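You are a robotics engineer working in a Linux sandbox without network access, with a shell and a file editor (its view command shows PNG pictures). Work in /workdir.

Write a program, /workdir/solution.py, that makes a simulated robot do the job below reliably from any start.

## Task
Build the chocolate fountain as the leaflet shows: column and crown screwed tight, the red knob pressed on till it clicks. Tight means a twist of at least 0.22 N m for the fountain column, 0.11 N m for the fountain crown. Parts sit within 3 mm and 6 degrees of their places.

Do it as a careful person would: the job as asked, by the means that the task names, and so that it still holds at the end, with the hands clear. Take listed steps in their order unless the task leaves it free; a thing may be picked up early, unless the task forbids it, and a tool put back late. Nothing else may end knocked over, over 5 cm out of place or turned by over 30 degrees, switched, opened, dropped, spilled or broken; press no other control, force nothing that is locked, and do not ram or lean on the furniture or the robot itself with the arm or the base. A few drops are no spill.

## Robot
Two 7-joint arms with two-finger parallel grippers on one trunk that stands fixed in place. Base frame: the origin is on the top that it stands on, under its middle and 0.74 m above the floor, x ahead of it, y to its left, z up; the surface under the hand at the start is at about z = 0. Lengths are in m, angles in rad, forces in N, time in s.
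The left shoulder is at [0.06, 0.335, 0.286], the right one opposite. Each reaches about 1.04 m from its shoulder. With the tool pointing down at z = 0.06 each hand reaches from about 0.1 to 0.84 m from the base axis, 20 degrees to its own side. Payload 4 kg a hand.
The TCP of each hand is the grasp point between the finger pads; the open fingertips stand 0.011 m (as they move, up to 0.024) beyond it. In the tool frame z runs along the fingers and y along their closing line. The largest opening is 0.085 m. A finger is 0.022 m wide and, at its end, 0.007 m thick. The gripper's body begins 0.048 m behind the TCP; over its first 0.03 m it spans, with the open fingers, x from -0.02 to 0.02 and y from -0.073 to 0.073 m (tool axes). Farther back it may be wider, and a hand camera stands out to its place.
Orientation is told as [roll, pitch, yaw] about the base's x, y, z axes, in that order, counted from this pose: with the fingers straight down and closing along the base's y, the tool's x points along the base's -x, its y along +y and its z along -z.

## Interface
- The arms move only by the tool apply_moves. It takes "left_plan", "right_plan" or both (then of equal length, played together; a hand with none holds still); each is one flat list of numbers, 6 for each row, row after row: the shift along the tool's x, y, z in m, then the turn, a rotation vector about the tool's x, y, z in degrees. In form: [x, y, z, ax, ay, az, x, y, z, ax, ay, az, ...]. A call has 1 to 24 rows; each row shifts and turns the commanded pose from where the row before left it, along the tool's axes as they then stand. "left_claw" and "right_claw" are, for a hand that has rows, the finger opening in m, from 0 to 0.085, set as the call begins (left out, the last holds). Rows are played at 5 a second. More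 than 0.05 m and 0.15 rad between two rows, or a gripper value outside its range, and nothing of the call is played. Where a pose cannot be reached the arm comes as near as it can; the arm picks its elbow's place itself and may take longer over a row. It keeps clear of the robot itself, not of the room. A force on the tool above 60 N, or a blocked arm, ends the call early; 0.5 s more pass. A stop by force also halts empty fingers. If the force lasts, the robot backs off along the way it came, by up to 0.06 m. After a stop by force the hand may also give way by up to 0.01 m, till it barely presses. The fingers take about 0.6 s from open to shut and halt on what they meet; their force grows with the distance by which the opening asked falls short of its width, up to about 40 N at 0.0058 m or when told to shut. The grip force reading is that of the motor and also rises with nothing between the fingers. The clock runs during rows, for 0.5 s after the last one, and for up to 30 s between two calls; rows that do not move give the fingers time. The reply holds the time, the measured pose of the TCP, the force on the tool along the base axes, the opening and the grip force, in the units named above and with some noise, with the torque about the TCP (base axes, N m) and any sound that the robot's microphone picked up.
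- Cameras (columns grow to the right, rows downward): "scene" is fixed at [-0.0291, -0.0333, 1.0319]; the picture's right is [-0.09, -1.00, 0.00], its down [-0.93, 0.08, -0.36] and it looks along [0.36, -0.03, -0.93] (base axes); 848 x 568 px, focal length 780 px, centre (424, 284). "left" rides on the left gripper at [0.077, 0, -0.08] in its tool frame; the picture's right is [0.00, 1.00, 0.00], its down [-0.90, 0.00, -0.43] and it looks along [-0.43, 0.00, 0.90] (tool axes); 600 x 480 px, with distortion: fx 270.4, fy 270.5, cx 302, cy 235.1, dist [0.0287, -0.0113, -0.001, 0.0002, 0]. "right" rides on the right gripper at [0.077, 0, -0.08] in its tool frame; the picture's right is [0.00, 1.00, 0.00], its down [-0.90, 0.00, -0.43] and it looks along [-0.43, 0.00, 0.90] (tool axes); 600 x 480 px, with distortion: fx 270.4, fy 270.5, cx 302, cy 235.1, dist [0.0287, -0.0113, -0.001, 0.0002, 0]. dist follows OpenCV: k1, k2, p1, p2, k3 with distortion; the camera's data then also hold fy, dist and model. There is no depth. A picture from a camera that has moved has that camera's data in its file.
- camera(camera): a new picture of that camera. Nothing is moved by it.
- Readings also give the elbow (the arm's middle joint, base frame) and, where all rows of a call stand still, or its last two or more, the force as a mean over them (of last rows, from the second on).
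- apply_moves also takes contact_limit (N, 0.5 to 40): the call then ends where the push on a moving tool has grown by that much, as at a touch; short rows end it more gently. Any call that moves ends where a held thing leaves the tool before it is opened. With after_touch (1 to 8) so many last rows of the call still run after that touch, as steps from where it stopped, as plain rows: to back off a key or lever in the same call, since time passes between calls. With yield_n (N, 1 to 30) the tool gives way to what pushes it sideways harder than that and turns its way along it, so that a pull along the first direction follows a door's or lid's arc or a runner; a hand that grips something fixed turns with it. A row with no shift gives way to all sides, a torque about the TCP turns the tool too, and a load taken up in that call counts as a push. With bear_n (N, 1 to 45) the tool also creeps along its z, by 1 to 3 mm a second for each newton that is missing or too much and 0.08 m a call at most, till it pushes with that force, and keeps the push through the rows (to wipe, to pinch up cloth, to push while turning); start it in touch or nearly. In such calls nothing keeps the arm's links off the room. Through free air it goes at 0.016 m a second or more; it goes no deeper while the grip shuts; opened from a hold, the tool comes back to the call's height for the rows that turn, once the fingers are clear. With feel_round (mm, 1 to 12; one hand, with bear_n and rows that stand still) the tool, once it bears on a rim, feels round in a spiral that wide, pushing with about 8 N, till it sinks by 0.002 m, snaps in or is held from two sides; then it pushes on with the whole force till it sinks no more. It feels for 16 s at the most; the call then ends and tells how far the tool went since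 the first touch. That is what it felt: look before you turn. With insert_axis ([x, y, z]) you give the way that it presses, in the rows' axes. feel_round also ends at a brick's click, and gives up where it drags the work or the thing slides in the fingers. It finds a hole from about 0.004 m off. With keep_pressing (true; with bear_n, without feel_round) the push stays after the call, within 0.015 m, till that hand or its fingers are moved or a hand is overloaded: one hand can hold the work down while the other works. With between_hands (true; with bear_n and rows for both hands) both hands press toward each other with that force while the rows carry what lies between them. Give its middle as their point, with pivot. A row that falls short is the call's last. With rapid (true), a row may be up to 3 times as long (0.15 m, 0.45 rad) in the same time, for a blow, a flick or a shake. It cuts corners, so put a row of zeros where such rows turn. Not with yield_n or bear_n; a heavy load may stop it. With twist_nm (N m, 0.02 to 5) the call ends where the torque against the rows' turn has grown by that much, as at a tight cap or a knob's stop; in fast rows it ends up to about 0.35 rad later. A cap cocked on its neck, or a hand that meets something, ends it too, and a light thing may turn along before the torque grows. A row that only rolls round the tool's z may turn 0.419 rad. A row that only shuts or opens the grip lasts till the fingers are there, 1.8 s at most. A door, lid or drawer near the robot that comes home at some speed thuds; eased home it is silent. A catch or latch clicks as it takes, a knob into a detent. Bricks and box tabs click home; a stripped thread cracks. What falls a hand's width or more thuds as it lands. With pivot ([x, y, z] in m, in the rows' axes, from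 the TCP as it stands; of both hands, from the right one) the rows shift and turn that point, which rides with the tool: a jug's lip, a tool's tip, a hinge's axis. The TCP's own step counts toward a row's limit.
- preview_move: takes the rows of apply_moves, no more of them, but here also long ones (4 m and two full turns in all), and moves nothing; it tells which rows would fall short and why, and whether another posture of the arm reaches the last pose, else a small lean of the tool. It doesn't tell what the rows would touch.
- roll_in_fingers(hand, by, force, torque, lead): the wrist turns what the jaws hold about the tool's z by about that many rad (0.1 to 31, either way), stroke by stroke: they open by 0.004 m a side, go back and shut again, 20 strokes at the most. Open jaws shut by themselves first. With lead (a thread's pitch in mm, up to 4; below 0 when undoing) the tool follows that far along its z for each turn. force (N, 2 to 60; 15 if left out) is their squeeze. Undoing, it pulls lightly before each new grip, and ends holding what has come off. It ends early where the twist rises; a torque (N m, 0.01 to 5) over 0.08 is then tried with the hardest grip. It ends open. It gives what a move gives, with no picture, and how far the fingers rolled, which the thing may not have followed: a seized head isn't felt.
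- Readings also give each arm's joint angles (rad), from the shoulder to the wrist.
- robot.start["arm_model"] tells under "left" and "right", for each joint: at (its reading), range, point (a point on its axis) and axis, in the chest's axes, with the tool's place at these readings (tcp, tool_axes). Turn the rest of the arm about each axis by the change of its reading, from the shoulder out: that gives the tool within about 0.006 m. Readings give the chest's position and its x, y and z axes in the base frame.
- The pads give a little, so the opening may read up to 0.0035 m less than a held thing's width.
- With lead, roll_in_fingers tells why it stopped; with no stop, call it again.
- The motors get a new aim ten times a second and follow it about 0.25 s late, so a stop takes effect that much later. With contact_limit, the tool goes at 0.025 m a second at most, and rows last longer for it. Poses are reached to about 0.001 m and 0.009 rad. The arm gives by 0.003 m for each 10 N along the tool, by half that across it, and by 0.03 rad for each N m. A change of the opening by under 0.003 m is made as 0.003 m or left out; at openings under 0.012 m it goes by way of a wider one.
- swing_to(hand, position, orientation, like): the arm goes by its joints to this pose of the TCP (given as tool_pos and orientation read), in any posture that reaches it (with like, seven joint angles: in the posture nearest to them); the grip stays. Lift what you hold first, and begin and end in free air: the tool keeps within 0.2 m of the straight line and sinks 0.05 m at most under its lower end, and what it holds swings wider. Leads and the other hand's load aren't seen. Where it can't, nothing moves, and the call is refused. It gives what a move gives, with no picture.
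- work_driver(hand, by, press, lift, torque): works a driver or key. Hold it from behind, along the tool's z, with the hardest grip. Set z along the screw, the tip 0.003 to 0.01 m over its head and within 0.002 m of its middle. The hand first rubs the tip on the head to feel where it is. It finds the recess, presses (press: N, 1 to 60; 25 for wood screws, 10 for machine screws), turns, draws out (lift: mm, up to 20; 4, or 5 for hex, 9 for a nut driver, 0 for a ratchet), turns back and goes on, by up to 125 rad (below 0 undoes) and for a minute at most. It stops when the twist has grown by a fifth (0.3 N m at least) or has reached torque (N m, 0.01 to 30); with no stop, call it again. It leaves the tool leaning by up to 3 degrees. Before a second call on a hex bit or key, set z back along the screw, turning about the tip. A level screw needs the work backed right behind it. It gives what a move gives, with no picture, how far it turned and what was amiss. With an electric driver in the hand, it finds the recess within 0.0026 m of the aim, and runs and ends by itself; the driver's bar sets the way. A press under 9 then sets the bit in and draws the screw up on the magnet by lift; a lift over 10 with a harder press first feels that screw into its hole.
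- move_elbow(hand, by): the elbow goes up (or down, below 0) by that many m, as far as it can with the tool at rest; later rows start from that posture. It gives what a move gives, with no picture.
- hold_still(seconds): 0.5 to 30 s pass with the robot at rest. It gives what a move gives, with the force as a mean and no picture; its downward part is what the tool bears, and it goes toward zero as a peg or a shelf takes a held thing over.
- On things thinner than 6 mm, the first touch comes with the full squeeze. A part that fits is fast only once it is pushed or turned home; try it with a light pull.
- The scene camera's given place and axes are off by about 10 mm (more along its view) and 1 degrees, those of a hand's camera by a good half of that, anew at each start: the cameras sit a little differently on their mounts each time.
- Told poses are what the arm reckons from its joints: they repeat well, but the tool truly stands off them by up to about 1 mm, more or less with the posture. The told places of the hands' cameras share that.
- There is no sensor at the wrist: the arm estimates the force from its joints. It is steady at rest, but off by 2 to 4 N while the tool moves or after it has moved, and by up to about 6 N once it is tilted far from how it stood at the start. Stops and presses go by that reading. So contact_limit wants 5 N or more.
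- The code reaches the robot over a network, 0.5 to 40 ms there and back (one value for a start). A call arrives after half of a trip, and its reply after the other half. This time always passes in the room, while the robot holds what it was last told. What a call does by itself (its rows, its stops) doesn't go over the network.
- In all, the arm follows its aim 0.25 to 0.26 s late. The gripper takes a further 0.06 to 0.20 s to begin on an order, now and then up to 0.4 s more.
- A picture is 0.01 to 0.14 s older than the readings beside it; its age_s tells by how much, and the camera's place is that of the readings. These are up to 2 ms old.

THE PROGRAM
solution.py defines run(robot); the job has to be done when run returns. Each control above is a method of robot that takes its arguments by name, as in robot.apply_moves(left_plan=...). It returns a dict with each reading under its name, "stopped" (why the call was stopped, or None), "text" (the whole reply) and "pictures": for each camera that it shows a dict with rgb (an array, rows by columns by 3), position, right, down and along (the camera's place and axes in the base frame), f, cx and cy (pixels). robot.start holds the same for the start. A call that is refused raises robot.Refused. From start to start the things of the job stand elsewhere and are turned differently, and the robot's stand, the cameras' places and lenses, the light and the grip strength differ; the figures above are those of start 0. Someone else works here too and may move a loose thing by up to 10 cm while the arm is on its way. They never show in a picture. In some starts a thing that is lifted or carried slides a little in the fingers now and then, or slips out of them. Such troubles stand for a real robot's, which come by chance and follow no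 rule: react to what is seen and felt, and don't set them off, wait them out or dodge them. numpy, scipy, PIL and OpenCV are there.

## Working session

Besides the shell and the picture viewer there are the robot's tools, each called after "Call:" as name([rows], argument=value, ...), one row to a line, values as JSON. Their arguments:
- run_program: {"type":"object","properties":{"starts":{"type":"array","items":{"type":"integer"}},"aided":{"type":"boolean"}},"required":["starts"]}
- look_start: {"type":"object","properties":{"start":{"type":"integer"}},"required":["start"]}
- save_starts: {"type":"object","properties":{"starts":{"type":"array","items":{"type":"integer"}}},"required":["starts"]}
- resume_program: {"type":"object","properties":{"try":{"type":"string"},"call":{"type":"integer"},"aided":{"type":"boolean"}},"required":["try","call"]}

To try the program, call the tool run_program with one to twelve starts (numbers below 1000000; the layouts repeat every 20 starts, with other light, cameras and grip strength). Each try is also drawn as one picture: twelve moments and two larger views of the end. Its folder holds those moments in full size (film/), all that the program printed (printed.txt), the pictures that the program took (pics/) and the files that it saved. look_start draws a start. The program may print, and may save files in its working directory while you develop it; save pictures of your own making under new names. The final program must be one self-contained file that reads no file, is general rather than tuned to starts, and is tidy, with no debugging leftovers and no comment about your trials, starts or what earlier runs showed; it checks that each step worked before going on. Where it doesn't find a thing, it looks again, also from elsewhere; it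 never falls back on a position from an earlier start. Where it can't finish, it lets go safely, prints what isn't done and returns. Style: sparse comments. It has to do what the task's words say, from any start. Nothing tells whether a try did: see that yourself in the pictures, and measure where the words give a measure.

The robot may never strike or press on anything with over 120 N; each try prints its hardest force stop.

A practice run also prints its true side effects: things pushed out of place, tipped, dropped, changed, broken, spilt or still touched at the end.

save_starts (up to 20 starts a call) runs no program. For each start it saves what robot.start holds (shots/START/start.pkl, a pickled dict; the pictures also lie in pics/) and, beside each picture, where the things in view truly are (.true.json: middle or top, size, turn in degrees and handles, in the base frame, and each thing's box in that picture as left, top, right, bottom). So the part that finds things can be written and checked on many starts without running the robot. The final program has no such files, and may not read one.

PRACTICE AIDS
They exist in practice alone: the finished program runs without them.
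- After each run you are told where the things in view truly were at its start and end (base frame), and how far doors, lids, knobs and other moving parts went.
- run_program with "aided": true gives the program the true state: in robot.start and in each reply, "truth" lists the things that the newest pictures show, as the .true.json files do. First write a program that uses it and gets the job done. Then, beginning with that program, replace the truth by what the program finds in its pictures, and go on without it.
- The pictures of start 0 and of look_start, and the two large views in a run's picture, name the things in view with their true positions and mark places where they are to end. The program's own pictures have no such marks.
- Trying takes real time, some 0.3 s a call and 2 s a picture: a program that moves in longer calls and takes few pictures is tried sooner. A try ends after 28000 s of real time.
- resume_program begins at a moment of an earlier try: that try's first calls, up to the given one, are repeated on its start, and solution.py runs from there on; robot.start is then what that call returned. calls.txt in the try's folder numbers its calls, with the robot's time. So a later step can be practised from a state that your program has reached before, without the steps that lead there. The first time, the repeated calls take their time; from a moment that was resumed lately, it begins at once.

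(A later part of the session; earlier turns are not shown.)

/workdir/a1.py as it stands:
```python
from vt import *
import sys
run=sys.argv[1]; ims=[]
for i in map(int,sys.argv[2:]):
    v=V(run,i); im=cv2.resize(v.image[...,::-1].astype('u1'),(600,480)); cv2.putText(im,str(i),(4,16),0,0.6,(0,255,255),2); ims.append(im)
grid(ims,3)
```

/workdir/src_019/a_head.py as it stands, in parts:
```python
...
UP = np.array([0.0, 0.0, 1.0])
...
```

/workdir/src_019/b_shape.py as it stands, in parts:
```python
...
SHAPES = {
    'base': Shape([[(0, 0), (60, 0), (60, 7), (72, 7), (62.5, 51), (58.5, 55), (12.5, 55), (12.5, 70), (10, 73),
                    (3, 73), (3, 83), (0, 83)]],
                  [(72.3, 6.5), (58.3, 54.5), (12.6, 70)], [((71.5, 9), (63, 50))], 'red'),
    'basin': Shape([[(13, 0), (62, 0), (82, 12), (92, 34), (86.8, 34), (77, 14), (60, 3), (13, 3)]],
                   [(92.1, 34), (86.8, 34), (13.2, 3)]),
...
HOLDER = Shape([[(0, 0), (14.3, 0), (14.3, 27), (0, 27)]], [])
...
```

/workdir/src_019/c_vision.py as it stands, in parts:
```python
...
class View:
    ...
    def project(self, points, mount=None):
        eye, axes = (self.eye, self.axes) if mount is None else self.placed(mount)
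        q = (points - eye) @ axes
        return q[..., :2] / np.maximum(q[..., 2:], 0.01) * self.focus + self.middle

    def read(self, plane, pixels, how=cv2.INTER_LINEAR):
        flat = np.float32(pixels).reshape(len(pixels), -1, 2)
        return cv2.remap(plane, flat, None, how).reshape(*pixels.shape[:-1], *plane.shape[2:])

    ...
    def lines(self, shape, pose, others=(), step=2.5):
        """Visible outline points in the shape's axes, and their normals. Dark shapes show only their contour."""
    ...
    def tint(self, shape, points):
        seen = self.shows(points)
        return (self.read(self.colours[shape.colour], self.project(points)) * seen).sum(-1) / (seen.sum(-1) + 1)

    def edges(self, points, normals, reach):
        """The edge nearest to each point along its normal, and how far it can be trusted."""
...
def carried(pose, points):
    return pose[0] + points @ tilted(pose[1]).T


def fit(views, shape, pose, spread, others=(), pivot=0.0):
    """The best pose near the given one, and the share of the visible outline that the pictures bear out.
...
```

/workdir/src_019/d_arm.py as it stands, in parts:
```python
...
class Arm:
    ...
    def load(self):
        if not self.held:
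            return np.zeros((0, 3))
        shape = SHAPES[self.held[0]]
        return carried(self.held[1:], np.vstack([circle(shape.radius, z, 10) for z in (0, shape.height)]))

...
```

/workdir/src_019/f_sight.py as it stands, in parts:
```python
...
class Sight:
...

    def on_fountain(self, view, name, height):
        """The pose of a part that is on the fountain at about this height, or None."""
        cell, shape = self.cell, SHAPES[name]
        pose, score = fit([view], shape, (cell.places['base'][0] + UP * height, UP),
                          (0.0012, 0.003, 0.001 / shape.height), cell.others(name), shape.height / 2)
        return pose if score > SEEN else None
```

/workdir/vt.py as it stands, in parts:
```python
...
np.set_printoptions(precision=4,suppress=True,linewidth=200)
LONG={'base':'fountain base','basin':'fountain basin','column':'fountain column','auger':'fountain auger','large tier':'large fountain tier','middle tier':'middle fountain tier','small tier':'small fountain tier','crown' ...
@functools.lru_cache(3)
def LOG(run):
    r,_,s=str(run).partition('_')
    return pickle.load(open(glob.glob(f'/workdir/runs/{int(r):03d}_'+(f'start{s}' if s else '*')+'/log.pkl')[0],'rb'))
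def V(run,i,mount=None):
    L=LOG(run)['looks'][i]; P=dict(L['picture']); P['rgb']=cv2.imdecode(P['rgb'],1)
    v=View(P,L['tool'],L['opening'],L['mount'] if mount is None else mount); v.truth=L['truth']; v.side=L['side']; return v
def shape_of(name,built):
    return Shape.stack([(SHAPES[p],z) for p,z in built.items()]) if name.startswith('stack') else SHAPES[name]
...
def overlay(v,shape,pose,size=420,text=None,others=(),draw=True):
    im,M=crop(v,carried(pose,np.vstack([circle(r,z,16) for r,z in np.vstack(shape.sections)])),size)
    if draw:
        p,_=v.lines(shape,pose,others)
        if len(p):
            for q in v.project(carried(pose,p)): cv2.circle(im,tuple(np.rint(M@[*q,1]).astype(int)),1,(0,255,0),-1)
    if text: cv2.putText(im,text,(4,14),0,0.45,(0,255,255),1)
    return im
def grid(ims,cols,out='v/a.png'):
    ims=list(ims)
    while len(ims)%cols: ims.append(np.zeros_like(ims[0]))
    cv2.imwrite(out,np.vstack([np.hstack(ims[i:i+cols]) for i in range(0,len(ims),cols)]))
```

View /workdir/runs/019_start4/film.png

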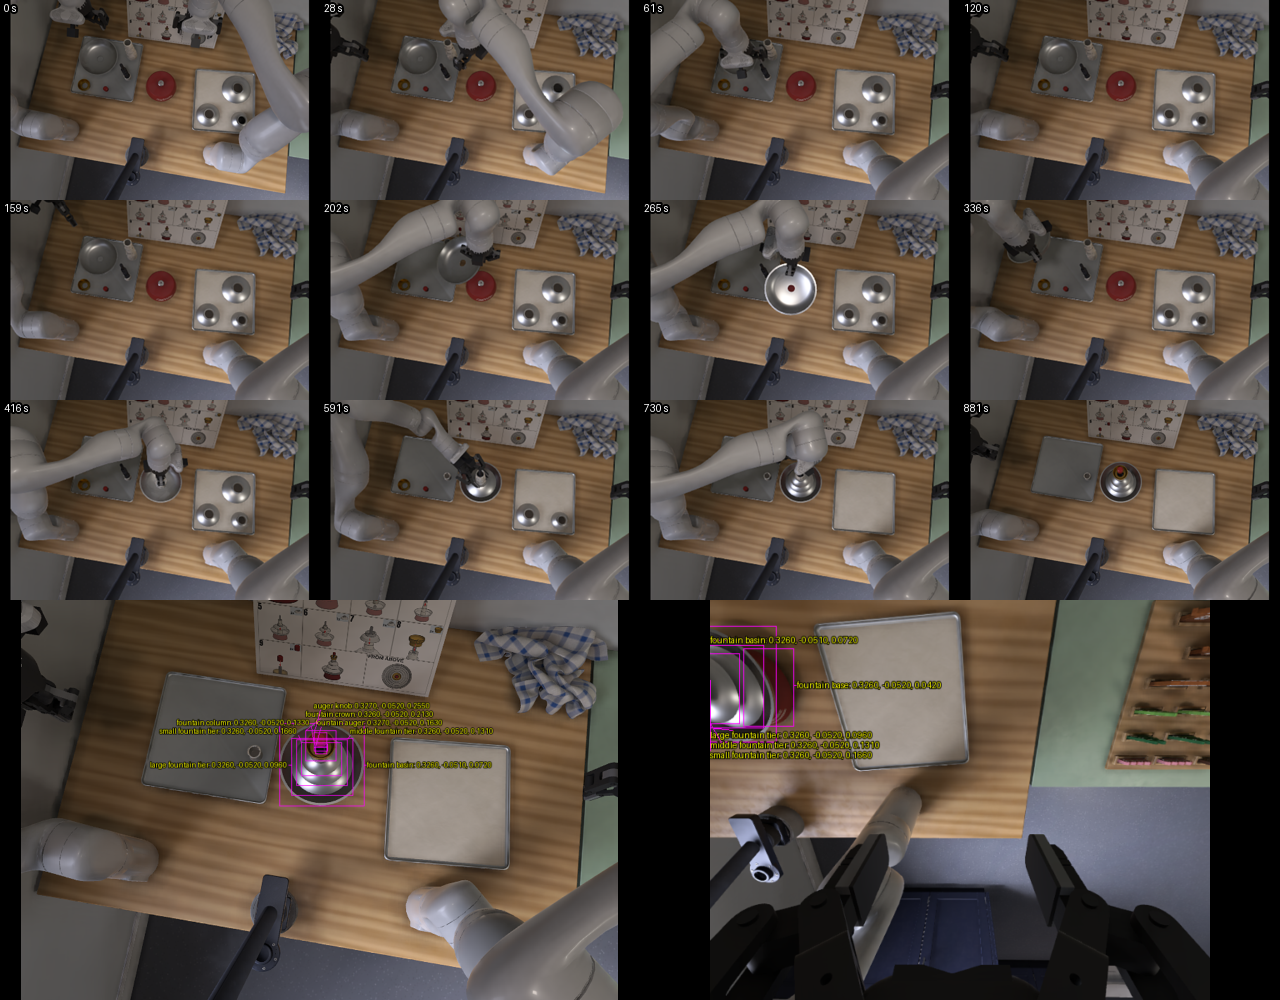

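```bash
cd /workdir; for s in 1 2 3 4 5 11; do echo START $s; grep "mount\|survey<run\|circle_base" runs/019_start$s/printed.txt | sed 's/ax\[[^]]*\]//; s/circle_base<survey//; s/tilt 0//' | cut -c1-110; done | awk '/det v\[/{printf "%s ", $4; next} {print}'; cut -c1-150 runs/019_start4/printed.txt | sed -n 93,99p; python3 a1.py 19_4 18 58 81 10 13 80
```

```text
START 1
0.51 0.61 0.40 0.62 0.57      mount 5 [-2.5 -4.6  3.6] [-0.27 -0.49  0.22] misfit 0.58
0.72 0.69 0.57 0.72 0.63      mount 5 [-4.4 -1.4  1.3] [-0.18 -0.38  0.17] misfit 0.59
     det vall survey<run base: 0.55 [ 0.3503 -0.0518  0.0003]  err [ 0.3  0.2 -0.2] 
     det vall survey<run basin: 0.52 [0.3954 0.2656 0.0035]  err [ 1.4  0.6 -0.5] 
     det vall survey<run column: 0.50 [0.4364 0.1159 0.0035]  err [ 0.4 -0.1 -1. ] 
     det vall survey<run auger: 0.56 [0.3263 0.1145 0.0065]  err [ 0.3 -0.5 -0.5] 
     det vall survey<run large tier: 0.51 [ 0.377  -0.3729  0.0034]  err [-0.   0.1 -0.6] 
     det vall survey<run middle tier: 0.70 [ 0.2554 -0.2401  0.0031]  err [ 0.4 -0.1 -0.9] 
     det vall survey<run small tier: 0.66 [ 0.2307 -0.3835  0.003 ]  err [-0.3  0.5 -1. ] 
     det vall survey<run crown: 0.55 [0.2517 0.3036 0.0033]  err [ 0.7 -0.4 -1.2] 
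     det vall survey<run knob: 0.66 [0.2524 0.2039 0.003 ]  err [ 0.4 -0.1 -1.5] 
     mount 21 [-2.1 -5.6  2.9] [-0.51 -0.53  0.17] misfit 0.49
     mount 27 [-3.9 -1.7  1.2] [-0.24 -0.43  0.2 ] misfit 0.45
START 2
0.46 0.52 0.32 0.65 0.64      mount 4 [-0.   2.5 13.9] [ 0.08 -0.25 -0.06] misfit 0.59
0.70 0.64 0.64 0.71 0.40      mount 5 [-2.1 -0.5 -0.2] [0.08 0.01 0.04] misfit 0.61
     det vall survey<run base: 0.48 [ 0.3147 -0.0071  0.0007]  err [ 0.7 -0.1  0.2] 
     det vall survey<run basin: 0.51 [0.3652 0.3104 0.0034]  err [ 0.2  0.3 -0.6] 
     det vall survey<run column: 0.63 [0.405  0.1602 0.0042]  err [-0.   0.2 -0.3] 
     det vall survey<run auger: 0.53 [0.2952 0.1602 0.0061]  err [ 0.2  0.2 -0.9] 
     det vall survey<run large tier: 0.62 [ 0.3756 -0.3246  0.0029]  err [ 0.6  0.4 -1.1] 
     det vall survey<run middle tier: 0.62 [ 0.2246 -0.2254  0.0033]  err [ 0.6  0.6 -0.7] 
     det vall survey<run small tier: 0.68 [ 0.2362 -0.3711  0.002 ]  err [ 0.2  0.9 -2. ] 
     det vall survey<run crown: 0.49 [0.2219 0.3502 0.003 ]  err [-0.1  0.2 -1.5] 
     det vall survey<run knob: 0.64 [0.2219 0.2501 0.0026]  err [-0.1  0.1 -1.9] 
     mount 21 [-0.6  1.1 13.7] [-0.22 -0.16 -0.09] misfit 0.46
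     mount 24 [-1.  -1.6 -0.4] [-0.15 -0.16 -0.01] misfit 0.51
START 3
0.54 0.49 0.43 0.65 0.66      mount 5 [ 6.8 -2.7  4.9] [-0.22  0.15  0.63] misfit 0.52
0.69 0.63 0.64 0.62 0.52      mount 5 [ 1.2 -0.4 -8.8] [-0.39  0.26 -0.01] misfit 0.45
     det vall survey<run base: 0.49 [0.3478 0.018  0.0003]  err [ 0.8  0.  -0.2] 
     det vall survey<run basin: 0.42 [0.3587 0.362  0.0039]  err [ 2.7 -0.  -0.1] 
     det vall survey<run column: 0.45 [0.3992 0.2121 0.0047]  err [ 2.1 -0.9  0.2] 
     det vall survey<run auger: 0.51 [0.2899 0.2115 0.0066]  err [ 2.9  0.4 -0.4] 
     det vall survey<run large tier: 0.77 [ 0.3447 -0.301   0.0035]  err [ 0.7 -1.  -0.5] 
     det vall survey<run middle tier: 0.73 [ 0.2329 -0.1594  0.0033]  err [ 0.9 -0.4 -0.7] 
     det vall survey<run small tier: 0.70 [ 0.1981 -0.3012  0.0035]  err [ 0.1 -1.2 -0.5] 
     det vall survey<run crown: 0.41 [0.2147 0.4006 0.0033]  err [ 2.7  0.6 -1.2] 
     det vall survey<run knob: 0.48 [0.2159 0.3011 0.0024]  err [ 2.9  1.1 -2.1] 
     mount 21 [ 6.7 -2.6  5. ] [-0.24  0.16  0.63] misfit 0.41
     mount 22 [ 1.9 -2.4 -9.1] [-0.73  0.17 -0.09] misfit 0.43
START 4
0.60 0.55 0.49 0.61 0.53      mount 5 [ 2.5  1.8 -3.9] [ 0.46  0.14 -0.27] misfit 0.65
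0.51 0.42 0.44 0.56 0.49      mount 5 [2.  3.8 1.2] [ 0.02 -0.26 -0.11] misfit 0.76
     det vall survey<run base: 0.49 [ 0.3252 -0.0515  0.0002]  err [-0.8  0.5 -0.3] 
     det vall survey<run basin: 0.47 [0.4135 0.2607 0.0025]  err [-1.5  0.7 -1.5] 
     det vall survey<run column: 0.45 [0.4535 0.1102 0.0033]  err [-1.5  0.1 -1.2] 
     det vall survey<run auger: 0.47 [0.3443 0.1103 0.006 ]  err [-0.6  0.3 -1. ] 
     det vall survey<run large tier: 0.58 [ 0.3679 -0.3987  0.0021]  err [-0.1  0.3 -1.9] 
     det vall survey<run middle tier: 0.60 [ 0.2277 -0.2843  0.0028]  err [-1.3  0.7 -1.2] 
     det vall survey<run small tier: 0.65 [ 0.2245 -0.4302  0.0023]  err [-0.5 -0.2 -1.7] 
     det vall survey<run crown: 0.40 [0.2709 0.2997 0.0029]  err [-1.1 -0.3 -1.6] 
     det vall survey<run knob: 0.50 [0.271  0.2005 0.0026]  err [-1.   0.5 -1.9] 
     mount 21 [ 2.9  1.4 -4.2] [ 0.31  0.09 -0.32] misfit 0.52
     mount 22 [2.5 2.3 0.6] [-0.31 -0.33 -0.13] misfit 0.56
START 5
0.63 0.65 0.69 0.65 0.52      mount 5 [ 1.   2.3 -3.4] [-0.1   0.13 -0.33] misfit 0.50
0.71 0.55 0.61 0.64 0.65      mount 5 [-5.3  2.1 -6.4] [0.18 0.09 0.17] misfit 0.51
     det vall survey<run base: 0.45 [ 0.3946 -0.1168  0.001 ]  err [-0.4  0.2  0.5] 
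     det vall survey<run basin: 0.63 [0.4145 0.2097 0.004 ]  err [-0.5 -0.3  0. ] 
     det vall survey<run column: 0.50 [0.4545 0.0604 0.0044]  err [-0.4  0.4 -0.1] 
     det vall survey<run auger: 0.51 [0.3444 0.0604 0.0067]  err [-0.5  0.4 -0.3] 
     det vall survey<run large tier: 0.72 [ 0.3863 -0.4307  0.0033]  err [ 0.3  1.3 -0.7] 
     det vall survey<run middle tier: 0.66 [ 0.2345 -0.3332  0.0044]  err [0.5 0.8 0.4] 
     det vall survey<run small tier: 0.72 [ 0.248  -0.4782  0.0034]  err [ 1.   1.8 -0.6] 
     det vall survey<run crown: 0.58 [0.2718 0.2494 0.0044]  err [-0.2 -0.6 -0.1] 
     det vall survey<run knob: 0.67 [0.2718 0.1502 0.0043]  err [-0.2  0.2 -0.2] 
     mount 24 [ 0.6  2.4 -3.1] [-0.08  0.18 -0.32] misfit 0.45
     mount 25 [-5.7  2.6 -5.7] [0.24 0.17 0.12] misfit 0.52
START 11
0.47 0.69 0.48 0.59 0.55      mount 5 [ 3.7 -2.   4.5] [ 0.01  0.63 -0.85] misfit 0.51
0.67 0.54 0.61 0.65 0.57      mount 5 [-6.4 -0.9 -4.5] [-0.03 -0.1   0.11] misfit 0.67
     det vall survey<run base: 0.55 [ 0.363  -0.0074  0.0003]  err [-0.  -0.3 -0.2] 
     det vall survey<run basin: 0.45 [0.3647 0.3099 0.0031]  err [-0.3 -0.1 -0.9] 
     det vall survey<run column: 0.61 [0.4044 0.1598 0.0041]  err [-0.6 -0.2 -0.4] 
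     det vall survey<run auger: 0.60 [0.2945 0.1595 0.006 ]  err [-0.4 -0.5 -1. ] 
     det vall survey<run large tier: 0.64 [ 0.356  -0.3413  0.0031]  err [-1.   0.7 -0.9] 
     det vall survey<run middle tier: 0.69 [ 0.2282 -0.2141  0.0036]  err [-0.8 -0.1 -0.4] 
     det vall survey<run small tier: 0.72 [ 0.2103 -0.3586  0.003 ]  err [-0.7  0.4 -1. ] 
     det vall survey<run crown: 0.45 [0.2214 0.3491 0.0039]  err [-0.6 -0.9 -0.6] 
     det vall survey<run knob: 0.60 [0.2214 0.2498 0.0029]  err [-0.6 -0.2 -1.6] 
     mount 21 [ 3.6 -1.9  4.9] [-0.01  0.63 -0.87] misfit 0.46
     mount 24 [-6.4 -2.3 -5. ] [-0.31 -0.12  0.13] misfit 0.52
  #76 185s l swing<swing<travel p[0.4272 0.1746 0.3041] o[ -19.4    3.7 -124.8] F[2.6, 1.0, -2.6] w0.0068 q[ 0.5  0.5  0.   1.3  0.1  1.7 -1.4] dq 0.0
  #77 188s l swing<swing<travel p[ 0.2252 -0.0691  0.2493] o[-21.   -0.4 150.2] F[3.3, 0.2, -0.3] w0.0071 q[ 1.3  0.5 -0.   1.4  0.2  1.5 -0.9] dq 0.0
     fit v[18] in_hand<put_on basin: 0.50 [0.2695 0.0104 0.2059] ax[-0.007  0.007] err [-0.6  0.5 -0.1] tilt 1
     fit v[18] locate<put_on base: 0.37 [ 0.3254 -0.0509  0.0001] ax[ 0. -0.] err [-0.6  1.1 -0.4] tilt 0
     det v[18] locate<put_on base: 0.36 [ 0.3256 -0.0507 -0.0006] ax[ 0. -0.] err [-0.4  1.3 -1.1] tilt 0
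  #80 192s l swing<swing<travel p[ 0.2814 -0.09    0.3296] o[-10.2  -0.1 124.5] F[1.6, 0.0, -2.0] w0.0071 q[ 1.2  0.4 -0.   1.3  0.2  1.5 -0.3] dq 0.0
  #81 195s l swing<swing<travel p[ 0.324  -0.0739  0.3156] o[ 0.2 -0.2 90.4] F[3.6, 0.6, -3.9] w0.0071 q[ 1.   0.4 -0.   1.3  0.   1.4  0.6] dq 0.03 
```

View /workdir/v/a.png

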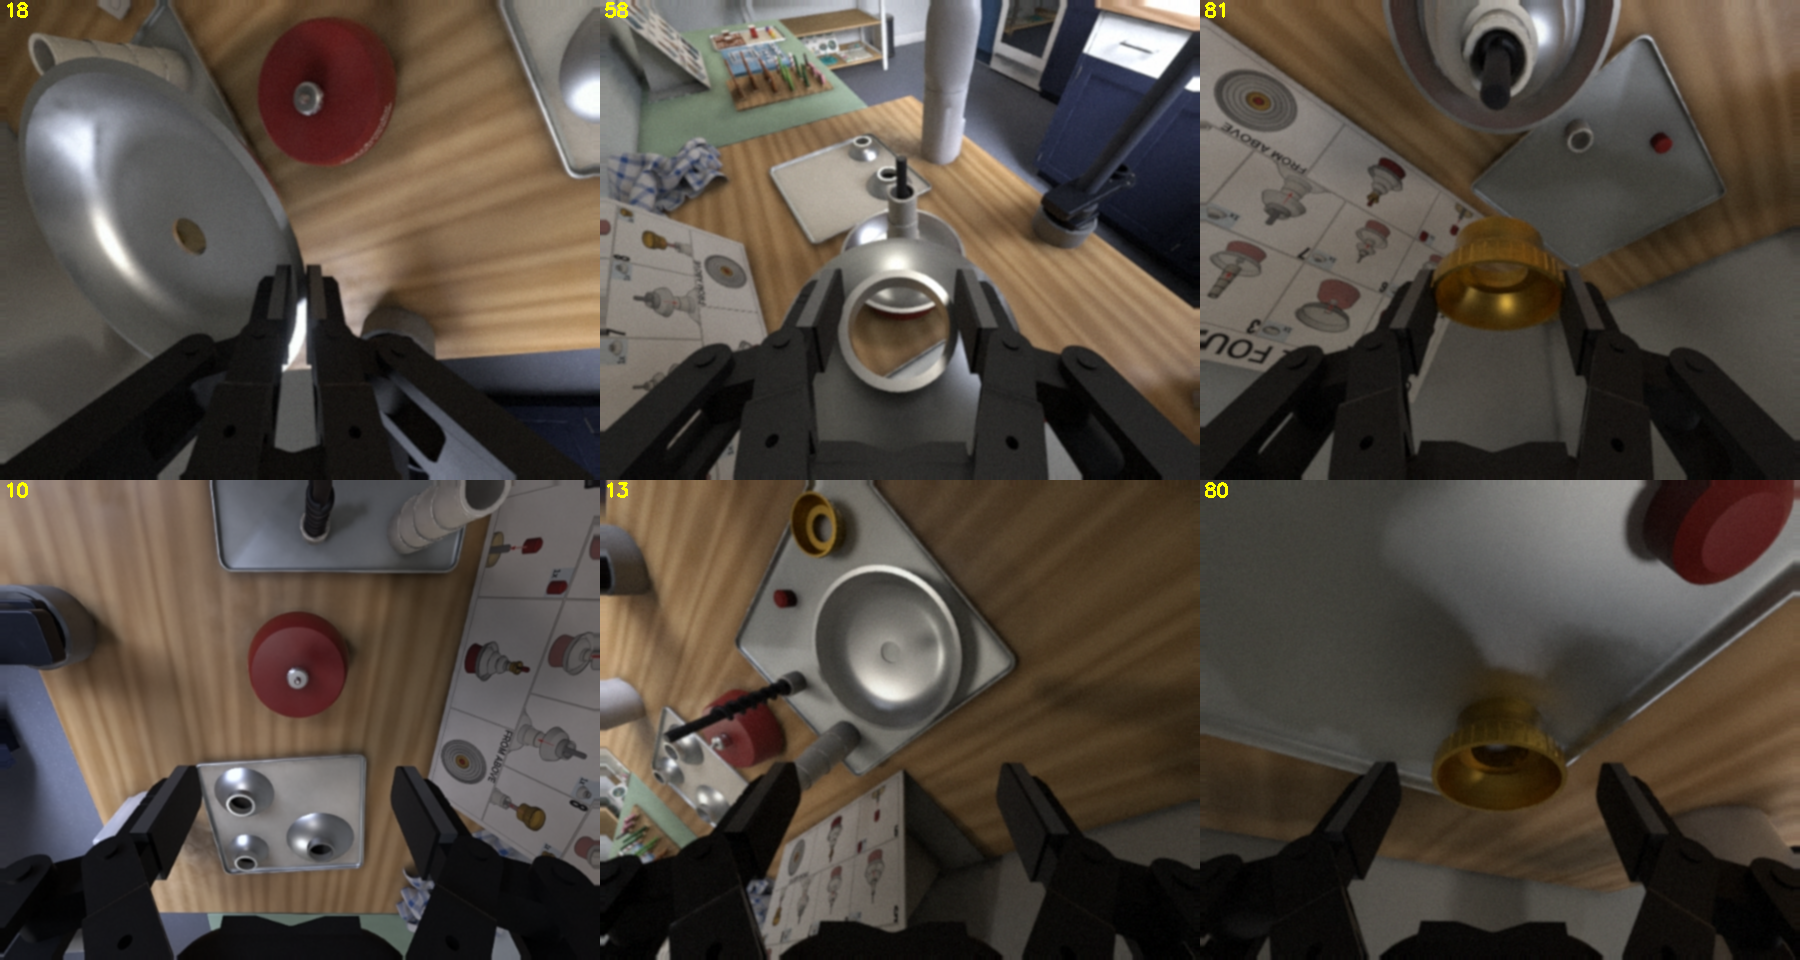

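```bash
cd /workdir; cat > sc.py <<'P'
from vt import *
import sys,collections
rows=[]
rng=np.random.default_rng(0)
def feats(v,sh,p,oth):
    pts,nor=v.lines(sh,p,oth)
    if len(pts)<8: return None
    w=carried(p,pts); px=v.project(w)
    found,tr=v.edges(w,nor,1.5)
    gap=((px-found)*nor).sum(1)
    gx,gy=(cv2.Sobel(v.image,cv2.CV_32F,*d,scale=1/8) for d in ((1,0),(0,1)))
    GX,GY=v.read(gx,found),v.read(gy,found)
    n=np.sqrt(((GX*nor[:,:1]+GY*nor[:,1:])**2).mean(1)); t=np.sqrt(((GX*nor[:,1:]-GY*nor[:,:1])**2).mean(1))
    return dict(gap=gap,tr=tr,n=n,t=t,grain=v.grain,tint=float(v.tint(sh,carried(p,sh.inside))),lum=v.read(v.image,found).mean(1))
for run in sys.argv[1].split(','):
    L=LOG(run); cache={}
    for k,f in enumerate(L['fits']):
        if f['kind']!='fit' or len(f['views'])!=1: continue
        i=f['views'][0]
        if i not in cache: cache={i:V(run,i,f['mount'][0])}
        v=cache[i]; n=f['name']; sh=shape_of(n,f['built'])
        t=v.truth.get(LONG.get(n,'fountain base'))
        if not t or t['tilt']>10: continue
        h=SHAPES.get(n,SHAPES['base']).height
        oth=[(SHAPES.get(m,HOLDER),p) for m,p in f['others']]
        sp,piv=f['extra']; p=f['pose']; who=f['who'].split('<')[0]
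        if np.linalg.norm(p[0]+p[1]*h/2-t['centre'])>0.005: continue
        F=feats(v,sh,p,oth)
        if F: rows.append((run,i,who,n,1,F))
        if who in('locate','on_fountain'):
            a=rng.uniform(0,6.28); d=rng.uniform(0.012,0.06)
            q,s=fit([v],sh,(p[0]+[d*np.cos(a),d*np.sin(a),0],UP),sp,oth,piv)
            F=feats(v,sh,q,oth)
            if F and np.linalg.norm(q[0]-p[0])>0.006: rows.append((run,i,who,n,0,F))
pickle.dump(rows,open('sc.pkl','wb'))
P
time python3 sc.py 19_1,19_2,19_3,19_4,19_5,19_11
cat > sc2.py <<'P'
import pickle,numpy as np,collections
rows=pickle.load(open('sc.pkl','rb'))
tr=lambda s,g:s**2/(s**2+g**2)
S={'old':lambda F:np.mean(F['tr']*np.exp(-(F['gap']/.8)**2)),
 'low':lambda F:np.mean((F['tr']>0)*tr(F['n'],1.5*F['grain'])*np.exp(-(F['gap']/.8)**2)),
 'ori':lambda F:np.mean((F['tr']>0)*F['n']**2/(F['n']**2+(3*F['t'])**2+(1*F['grain'])**2)*np.exp(-(F['gap']/1.0)**2)),
 'ori2':lambda F:np.mean((F['tr']>0)*F['n']**2/(F['n']**2+(3*F['t'])**2+(0.6*F['grain'])**2)*np.exp(-(F['gap']/1.3)**2)),
 'ori3':lambda F:np.mean((F['tr']>0)*F['n']**2/(F['n']**2+(2*F['t'])**2+(1.2*F['grain'])**2)*np.exp(-(F['gap']/1.3)**2)),
}
for name,f in S.items():
    print(name)
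    G=collections.defaultdict(lambda:([],[]))
    for run,i,who,n,pos,F in rows:
        G[n[:5] if n.startswith('stack') else n][pos].append(f(F)); G['ALL'][pos].append(f(F))
    for n,(neg,pos) in sorted(G.items()):
        print('   %-12s pos n%3d min %.2f p5 %.2f med %.2f | neg n%3d max %.2f p95 %.2f med %.2f'%(n,len(pos),min(pos),np.percentile(pos,5),np.median(pos),len(neg),max(neg),np.percentile(neg,95),np.median(neg)))
P
python3 sc2.py
```

```text
old
   ALL          pos n817 min 0.17 p5 0.44 med 0.67 | neg n406 max 0.63 p95 0.29 med 0.15
   auger        pos n 57 min 0.28 p5 0.49 med 0.69 | neg n 33 max 0.63 p95 0.43 med 0.21
   base         pos n 31 min 0.34 p5 0.37 med 0.58 | neg n 11 max 0.17 p95 0.16 med 0.13
   basin        pos n 45 min 0.17 p5 0.47 med 0.72 | neg n 23 max 0.34 p95 0.23 med 0.13
   column       pos n144 min 0.25 p5 0.46 med 0.64 | neg n 36 max 0.27 p95 0.19 med 0.14
   crown        pos n101 min 0.28 p5 0.47 med 0.65 | neg n 61 max 0.29 p95 0.27 med 0.16
   knob         pos n 82 min 0.48 p5 0.56 med 0.71 | neg n 62 max 0.31 p95 0.27 med 0.13
   large tier   pos n 53 min 0.47 p5 0.54 med 0.71 | neg n 28 max 0.33 p95 0.30 med 0.13
   middle tier  pos n 60 min 0.31 p5 0.41 med 0.67 | neg n 36 max 0.37 p95 0.30 med 0.18
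   small tier   pos n 54 min 0.39 p5 0.47 med 0.69 | neg n 36 max 0.60 p95 0.34 med 0.16
   stack        pos n190 min 0.20 p5 0.42 med 0.61 | neg n 80 max 0.35 p95 0.24 med 0.15
low
   ALL          pos n817 min 0.22 p5 0.47 med 0.70 | neg n406 max 0.63 p95 0.33 med 0.20
   auger        pos n 57 min 0.31 p5 0.55 med 0.70 | neg n 33 max 0.63 p95 0.45 med 0.25
   base         pos n 31 min 0.39 p5 0.44 med 0.68 | neg n 11 max 0.22 p95 0.21 med 0.19
   basin        pos n 45 min 0.23 p5 0.55 med 0.77 | neg n 23 max 0.39 p95 0.26 med 0.19
   column       pos n144 min 0.26 p5 0.48 med 0.66 | neg n 36 max 0.30 p95 0.23 med 0.18
   crown        pos n101 min 0.32 p5 0.50 med 0.68 | neg n 61 max 0.37 p95 0.31 med 0.20
   knob         pos n 82 min 0.56 p5 0.62 med 0.73 | neg n 62 max 0.34 p95 0.31 med 0.17
   large tier   pos n 53 min 0.49 p5 0.56 med 0.73 | neg n 28 max 0.36 p95 0.33 med 0.17
   middle tier  pos n 60 min 0.33 p5 0.42 med 0.71 | neg n 36 max 0.39 p95 0.34 med 0.22
   small tier   pos n 54 min 0.42 p5 0.50 med 0.71 | neg n 36 max 0.62 p95 0.36 med 0.21
   stack        pos n190 min 0.22 p5 0.44 med 0.65 | neg n 80 max 0.38 p95 0.27 med 0.20
ori
   ALL          pos n817 min 0.23 p5 0.43 med 0.62 | neg n406 max 0.50 p95 0.23 med 0.11
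   auger        pos n 57 min 0.36 p5 0.43 med 0.61 | neg n 33 max 0.41 p95 0.34 med 0.17
   base         pos n 31 min 0.40 p5 0.43 med 0.63 | neg n 11 max 0.17 p95 0.15 med 0.11
   basin        pos n 45 min 0.23 p5 0.54 med 0.72 | neg n 23 max 0.37 p95 0.23 med 0.13
   column       pos n144 min 0.23 p5 0.41 med 0.59 | neg n 36 max 0.24 p95 0.14 med 0.09
   crown        pos n101 min 0.34 p5 0.46 med 0.62 | neg n 61 max 0.24 p95 0.19 med 0.10
   knob         pos n 82 min 0.42 p5 0.44 med 0.65 | neg n 62 max 0.26 p95 0.22 med 0.11
   large tier   pos n 53 min 0.55 p5 0.56 med 0.71 | neg n 28 max 0.26 p95 0.22 med 0.11
   middle tier  pos n 60 min 0.33 p5 0.42 med 0.67 | neg n 36 max 0.26 p95 0.21 med 0.13
   small tier   pos n 54 min 0.28 p5 0.46 med 0.66 | neg n 36 max 0.50 p95 0.23 med 0.11
   stack        pos n190 min 0.23 p5 0.41 med 0.60 | neg n 80 max 0.31 p95 0.18 med 0.13
ori2
   ALL          pos n817 min 0.27 p5 0.48 med 0.67 | neg n406 max 0.56 p95 0.28 med 0.15
   auger        pos n 57 min 0.42 p5 0.48 med 0.65 | neg n 33 max 0.50 p95 0.38 med 0.21
   base         pos n 31 min 0.47 p5 0.50 med 0.69 | neg n 11 max 0.22 p95 0.20 med 0.15
   basin        pos n 45 min 0.30 p5 0.60 med 0.76 | neg n 23 max 0.42 p95 0.29 med 0.18
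   column       pos n144 min 0.27 p5 0.47 med 0.64 | neg n 36 max 0.29 p95 0.18 med 0.12
   crown        pos n101 min 0.44 p5 0.54 med 0.66 | neg n 61 max 0.29 p95 0.22 med 0.13
   knob         pos n 82 min 0.44 p5 0.46 med 0.69 | neg n 62 max 0.30 p95 0.24 med 0.15
   large tier   pos n 53 min 0.60 p5 0.63 med 0.75 | neg n 28 max 0.32 p95 0.27 med 0.15
   middle tier  pos n 60 min 0.43 p5 0.49 med 0.71 | neg n 36 max 0.31 p95 0.27 med 0.17
   small tier   pos n 54 min 0.34 p5 0.52 med 0.71 | neg n 36 max 0.56 p95 0.28 med 0.15
   stack        pos n190 min 0.31 p5 0.47 med 0.65 | neg n 80 max 0.38 p95 0.23 med 0.16
ori3
   ALL          pos n817 min 0.30 p5 0.53 med 0.71 | neg n406 max 0.63 p95 0.31 med 0.17
   auger        pos n 57 min 0.47 p5 0.55 med 0.70 | neg n 33 max 0.55 p95 0.43 med 0.23
   base         pos n 31 min 0.51 p5 0.52 med 0.72 | neg n 11 max 0.21 p95 0.20 med 0.16
   basin        pos n 45 min 0.30 p5 0.62 med 0.78 | neg n 23 max 0.43 p95 0.30 med 0.19
   column       pos n144 min 0.34 p5 0.50 med 0.69 | neg n 36 max 0.32 p95 0.19 med 0.13
   crown        pos n101 min 0.46 p5 0.58 med 0.70 | neg n 61 max 0.33 p95 0.28 med 0.14
   knob         pos n 82 min 0.51 p5 0.54 med 0.73 | neg n 62 max 0.33 p95 0.28 med 0.15
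   large tier   pos n 53 min 0.62 p5 0.66 med 0.77 | neg n 28 max 0.37 p95 0.31 med 0.16
   middle tier  pos n 60 min 0.47 p5 0.55 med 0.75 | neg n 36 max 0.36 p95 0.29 med 0.20
   small tier   pos n 54 min 0.42 p5 0.56 med 0.74 | neg n 36 max 0.63 p95 0.32 med 0.17
   stack        pos n190 min 0.32 p5 0.50 med 0.69 | neg n 80 max 0.42 p95 0.26 med 0.18
real	1m8.338s
user	1m58.352s
sys	0m2.490s
```

```bash
cd /workdir; cat >> sc2.py <<'P'
f=S['ori3']
print('low positives'); 
for r in sorted([r for r in rows if r[4]],key=lambda r:f(r[5]))[:22]: print(r[:4],'%.2f old %.2f n%d tint %.2f'%(f(r[5]),S['old'](r[5]),len(r[5]['n']),r[5]['tint']))
print('high negatives')
for r in sorted([r for r in rows if not r[4]],key=lambda r:-f(r[5]))[:14]: print(r[:4],'%.2f old %.2f n%d tint %.2f'%(f(r[5]),S['old'](r[5]),len(r[5]['n']),r[5]['tint']))
G=collections.defaultdict(list)
for r in rows:
    if r[4]: G[r[3]].append(r[5]['tint'])
for n in sorted(G): print(n,np.percentile(G[n],[0,5,50]).round(2))
P
python3 sc2.py | sed -n '/low positives/,$p'
```

```text
low positives
('19_4', 37, 'in_hand', 'basin') 0.30 old 0.17 n178 tint 0.84
('19_11', 37, 'seat', 'stack4') 0.32 old 0.20 n386 tint 0.97
('19_1', 61, 'seat', 'column') 0.34 old 0.41 n25 tint 0.90
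('19_11', 59, 'seat', 'column') 0.35 old 0.50 n27 tint 0.89
('19_11', 37, 'seat', 'column') 0.37 old 0.25 n347 tint 0.97
('19_4', 13, 'locate', 'small tier') 0.42 old 0.49 n58 tint 0.98
('19_3', 74, 'seat', 'column') 0.43 old 0.47 n30 tint 0.90
('19_2', 42, 'seat', 'stack4') 0.44 old 0.36 n383 tint 0.97
('19_4', 15, 'locate', 'small tier') 0.45 old 0.45 n61 tint 0.98
('19_4', 82, 'in_hand', 'crown') 0.46 old 0.28 n261 tint 0.85
('19_4', 92, 'seat', 'auger') 0.47 old 0.42 n24 tint 0.80
('19_5', 45, 'in_hand', 'middle tier') 0.47 old 0.33 n129 tint 0.95
('19_3', 50, 'seat', 'stack4') 0.48 old 0.44 n189 tint 0.94
('19_4', 60, 'seat', 'stack4') 0.49 old 0.38 n316 tint 0.96
('19_4', 59, 'seat', 'stack4') 0.49 old 0.40 n156 tint 0.86
('19_4', 90, 'seat', 'auger') 0.49 old 0.28 n30 tint 0.63
('19_4', 76, 'seat', 'stack6') 0.49 old 0.41 n168 tint 0.90
('19_1', 37, 'seat', 'column') 0.49 old 0.40 n332 tint 0.97
('19_5', 35, 'seat', 'stack4') 0.49 old 0.44 n178 tint 0.87
('19_3', 66, 'seat', 'stack6') 0.49 old 0.47 n113 tint 0.94
('19_5', 51, 'seat', 'stack6') 0.49 old 0.46 n103 tint 0.88
('19_2', 43, 'seat', 'column') 0.50 old 0.40 n344 tint 0.98
high negatives
('19_5', 10, 'locate', 'small tier') 0.63 old 0.60 n57 tint 0.98
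('19_5', 17, 'locate', 'auger') 0.55 old 0.47 n68 tint 0.94
('19_5', 10, 'locate', 'auger') 0.52 old 0.63 n88 tint 0.92
('19_1', 16, 'on_fountain', 'basin') 0.43 old 0.34 n147 tint 0.97
('19_2', 26, 'locate', 'small tier') 0.43 old 0.40 n77 tint 0.98
('19_11', 47, 'locate', 'stack6') 0.42 old 0.35 n488 tint 0.76
('19_1', 31, 'locate', 'large tier') 0.37 old 0.33 n201 tint 0.97
('19_11', 10, 'locate', 'auger') 0.37 old 0.38 n95 tint 0.93
('19_2', 37, 'locate', 'large tier') 0.36 old 0.30 n223 tint 0.93
('19_4', 41, 'locate', 'middle tier') 0.36 old 0.32 n86 tint 0.96
('19_4', 51, 'locate', 'auger') 0.36 old 0.34 n58 tint 0.00
('19_11', 28, 'locate', 'auger') 0.34 old 0.40 n69 tint 0.14
('19_11', 71, 'on_fountain', 'knob') 0.33 old 0.31 n144 tint 0.00
('19_1', 47, 'locate', 'crown') 0.33 old 0.29 n72 tint 0.07
auger [0.27 0.52 0.95]
base [0.   0.   0.68]
basin [0.84 0.92 0.97]
column [0.45 0.89 0.96]
crown [0.19 0.58 0.8 ]
knob [0.54 0.88 0.94]
large tier [0.85 0.91 0.97]
middle tier [0.84 0.9  0.97]
small tier [0.79 0.88 0.97]
stack2 [0.95 0.97 0.98]
stack3 [0.91 0.92 0.97]
stack4 [0.85 0.86 0.96]
stack5 [0.89 0.9  0.96]
stack6 [0.8  0.81 0.92]
stack7 [0.66 0.76 0.92]
stack8 [0.07 0.1  0.74]
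stack9 [0.62 0.64 0.71]
```

```bash
cd /workdir; cat > a9.py <<'P'
from vt import *
import sys
ims=[]
for a in sys.argv[1:]:
    run,i,who,n=a.split(':'); i=int(i)
    for f in LOG(run)['fits']:
        if f['views']==[i] and f['who'].startswith(who) and f['name'].startswith(n) and f['pose'] is not None:
            v=V(run,i,f['mount'][0]); oth=[(SHAPES.get(m,HOLDER),p) for m,p in f['others']]; sh=shape_of(f['name'],f['built'])
            ims.append(overlay(v,sh,f['pose'],600,a+' %.2f'%f['score'],oth)); break
grid(ims,3)
P
python3 a9.py 19_4:37:in_hand:basin 19_11:37:seat:stack 19_1:61:seat:column 19_4:82:in_hand:crown 19_5:45:in_hand:middle 19_4:18:locate:base; grep -n "v\[3[5-9]\]" runs/019_start11/printed.txt | cut -c1-150;  grep -n "v\[3[7-9]\]" runs/019_start4/printed.txt | cut -c1-150
```

```text
181:     fit v[35] in_hand<put_on large tier: 0.78 [ 0.3619 -0.007   0.1914] ax[-0.004 -0.001] err [-0.1  0.   0.4] tilt 0
182:     fit v[35] seat<put_on stack4: 0.50 [ 0.3625 -0.007  -0.0003] ax[0.001 0.   ] err [-0.4  0.  -0.8] tilt 0
183:     fit v[35] seat<put_on column: 0.52 [ 0.3626 -0.0069  0.058 ] ax[-0.  0.] err [-0.4  0.2 -0.5] tilt 0
185:     fit v[36] in_hand<put_on large tier: 0.64 [ 0.362  -0.0062  0.1182] ax[-0.002 -0.002] err [-1.1 -0.2  0.2] tilt 0
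186:     fit v[36] seat<put_on stack4: 0.56 [ 0.3625 -0.0071 -0.0001] ax[0.001 0.001] err [-0.5 -0.1 -0.6] tilt 0
187:     fit v[36] seat<put_on column: 0.55 [ 0.3626 -0.007   0.058 ] ax[0. 0.] err [-0.4 -0.  -0.5] tilt 0
192:     fit v[37] in_hand<insert large tier: 0.57 [ 0.3624 -0.0071  0.0799] ax[-0.     0.004] err [-0.6 -0.1 -0.1] tilt 0
193:     fit v[37] seat<insert stack4: 0.49 [ 0.3629 -0.0072  0.0004] ax[ 0.    -0.002] err [-0.1 -0.3 -0.1] tilt 0
194:     fit v[37] seat<insert column: 0.49 [ 0.3627 -0.0071  0.0584] ax[ 0.001 -0.003] err [-0.2 -0.2 -0.1] tilt 0
197:     fit v[38] on_fountain<sits large tier: 0.77 [ 0.3622 -0.0073  0.0798] ax[-0.001  0.002] err [-0.8 -0.3 -0.2] tilt 0
201:     fit v[39] locate<check_on middle tier: 0.81 [ 0.2281 -0.2141  0.0036] ax[-0.  0.] err [-0.9 -0.1 -0.4] tilt 0
202:     fit v[39] locate<check_on small tier: 0.85 [ 0.2103 -0.3591  0.003 ] ax[ 0. -0.] err [-0.7 -0.1 -1. ] tilt 0
203:     fit v[39] locate<check_on crown: 0.60 [0.2219 0.3499 0.0039] ax[-0.  0.] err [-0.1 -0.1 -0.6] tilt 0
204:     fit v[39] locate<check_on knob: 0.71 [0.2215 0.2505 0.0029] ax[-0. -0.] err [-0.5  0.5 -1.6] tilt 0
149:     fit v[37] in_hand<put_on basin: 0.21 [0.3029 0.023  0.208 ] ax[0.006 0.031] err [ 0.  -2.5  1. ] tilt 4
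150:     fit v[37] in_hand<put_on basin: 0.45 [0.3032 0.0257 0.2069] ax[-0.044  0.062] err [-0.5  0.7 -0.1] tilt 4
151:     fit v[37] locate<put_on base: 0.43 [ 0.3255 -0.0512  0.0001] ax[-0. -0.] err [-0.5  0.8 -0.4] tilt 0
152:     det v[37] locate<put_on base: 0.43 [ 0.3256 -0.0511 -0.0002] ax[-0. -0.] err [-0.4  0.9 -0.7] tilt 0
153:     fit v[37] seat<put_on base: 0.43 [ 0.3256 -0.0512 -0.0001] ax[-0. -0.] err [-0.5  0.8 -0.6] tilt 0
156:     fit v[38] in_hand<put_on basin: 0.59 [ 0.3264 -0.0521  0.0914] ax[ 0.001 -0.001] err [-0.5 -0.1 -0.6] tilt 0
157:     fit v[38] seat<put_on base: 0.51 [ 0.3258 -0.0506 -0.0002] ax[ 0. -0.] err [-0.2  1.3 -0.7] tilt 0
162:     fit v[39] in_hand<insert basin: 0.50 [ 0.3261 -0.0502  0.0548] ax[-0.001 -0.001] err [ 0.1  0.8 -0.2] tilt 0
163:     fit v[39] seat<insert base: 0.57 [ 0.3259 -0.0505  0.0003] ax[-0.  0.] err [-0.1  1.5 -0.2] tilt 0
```

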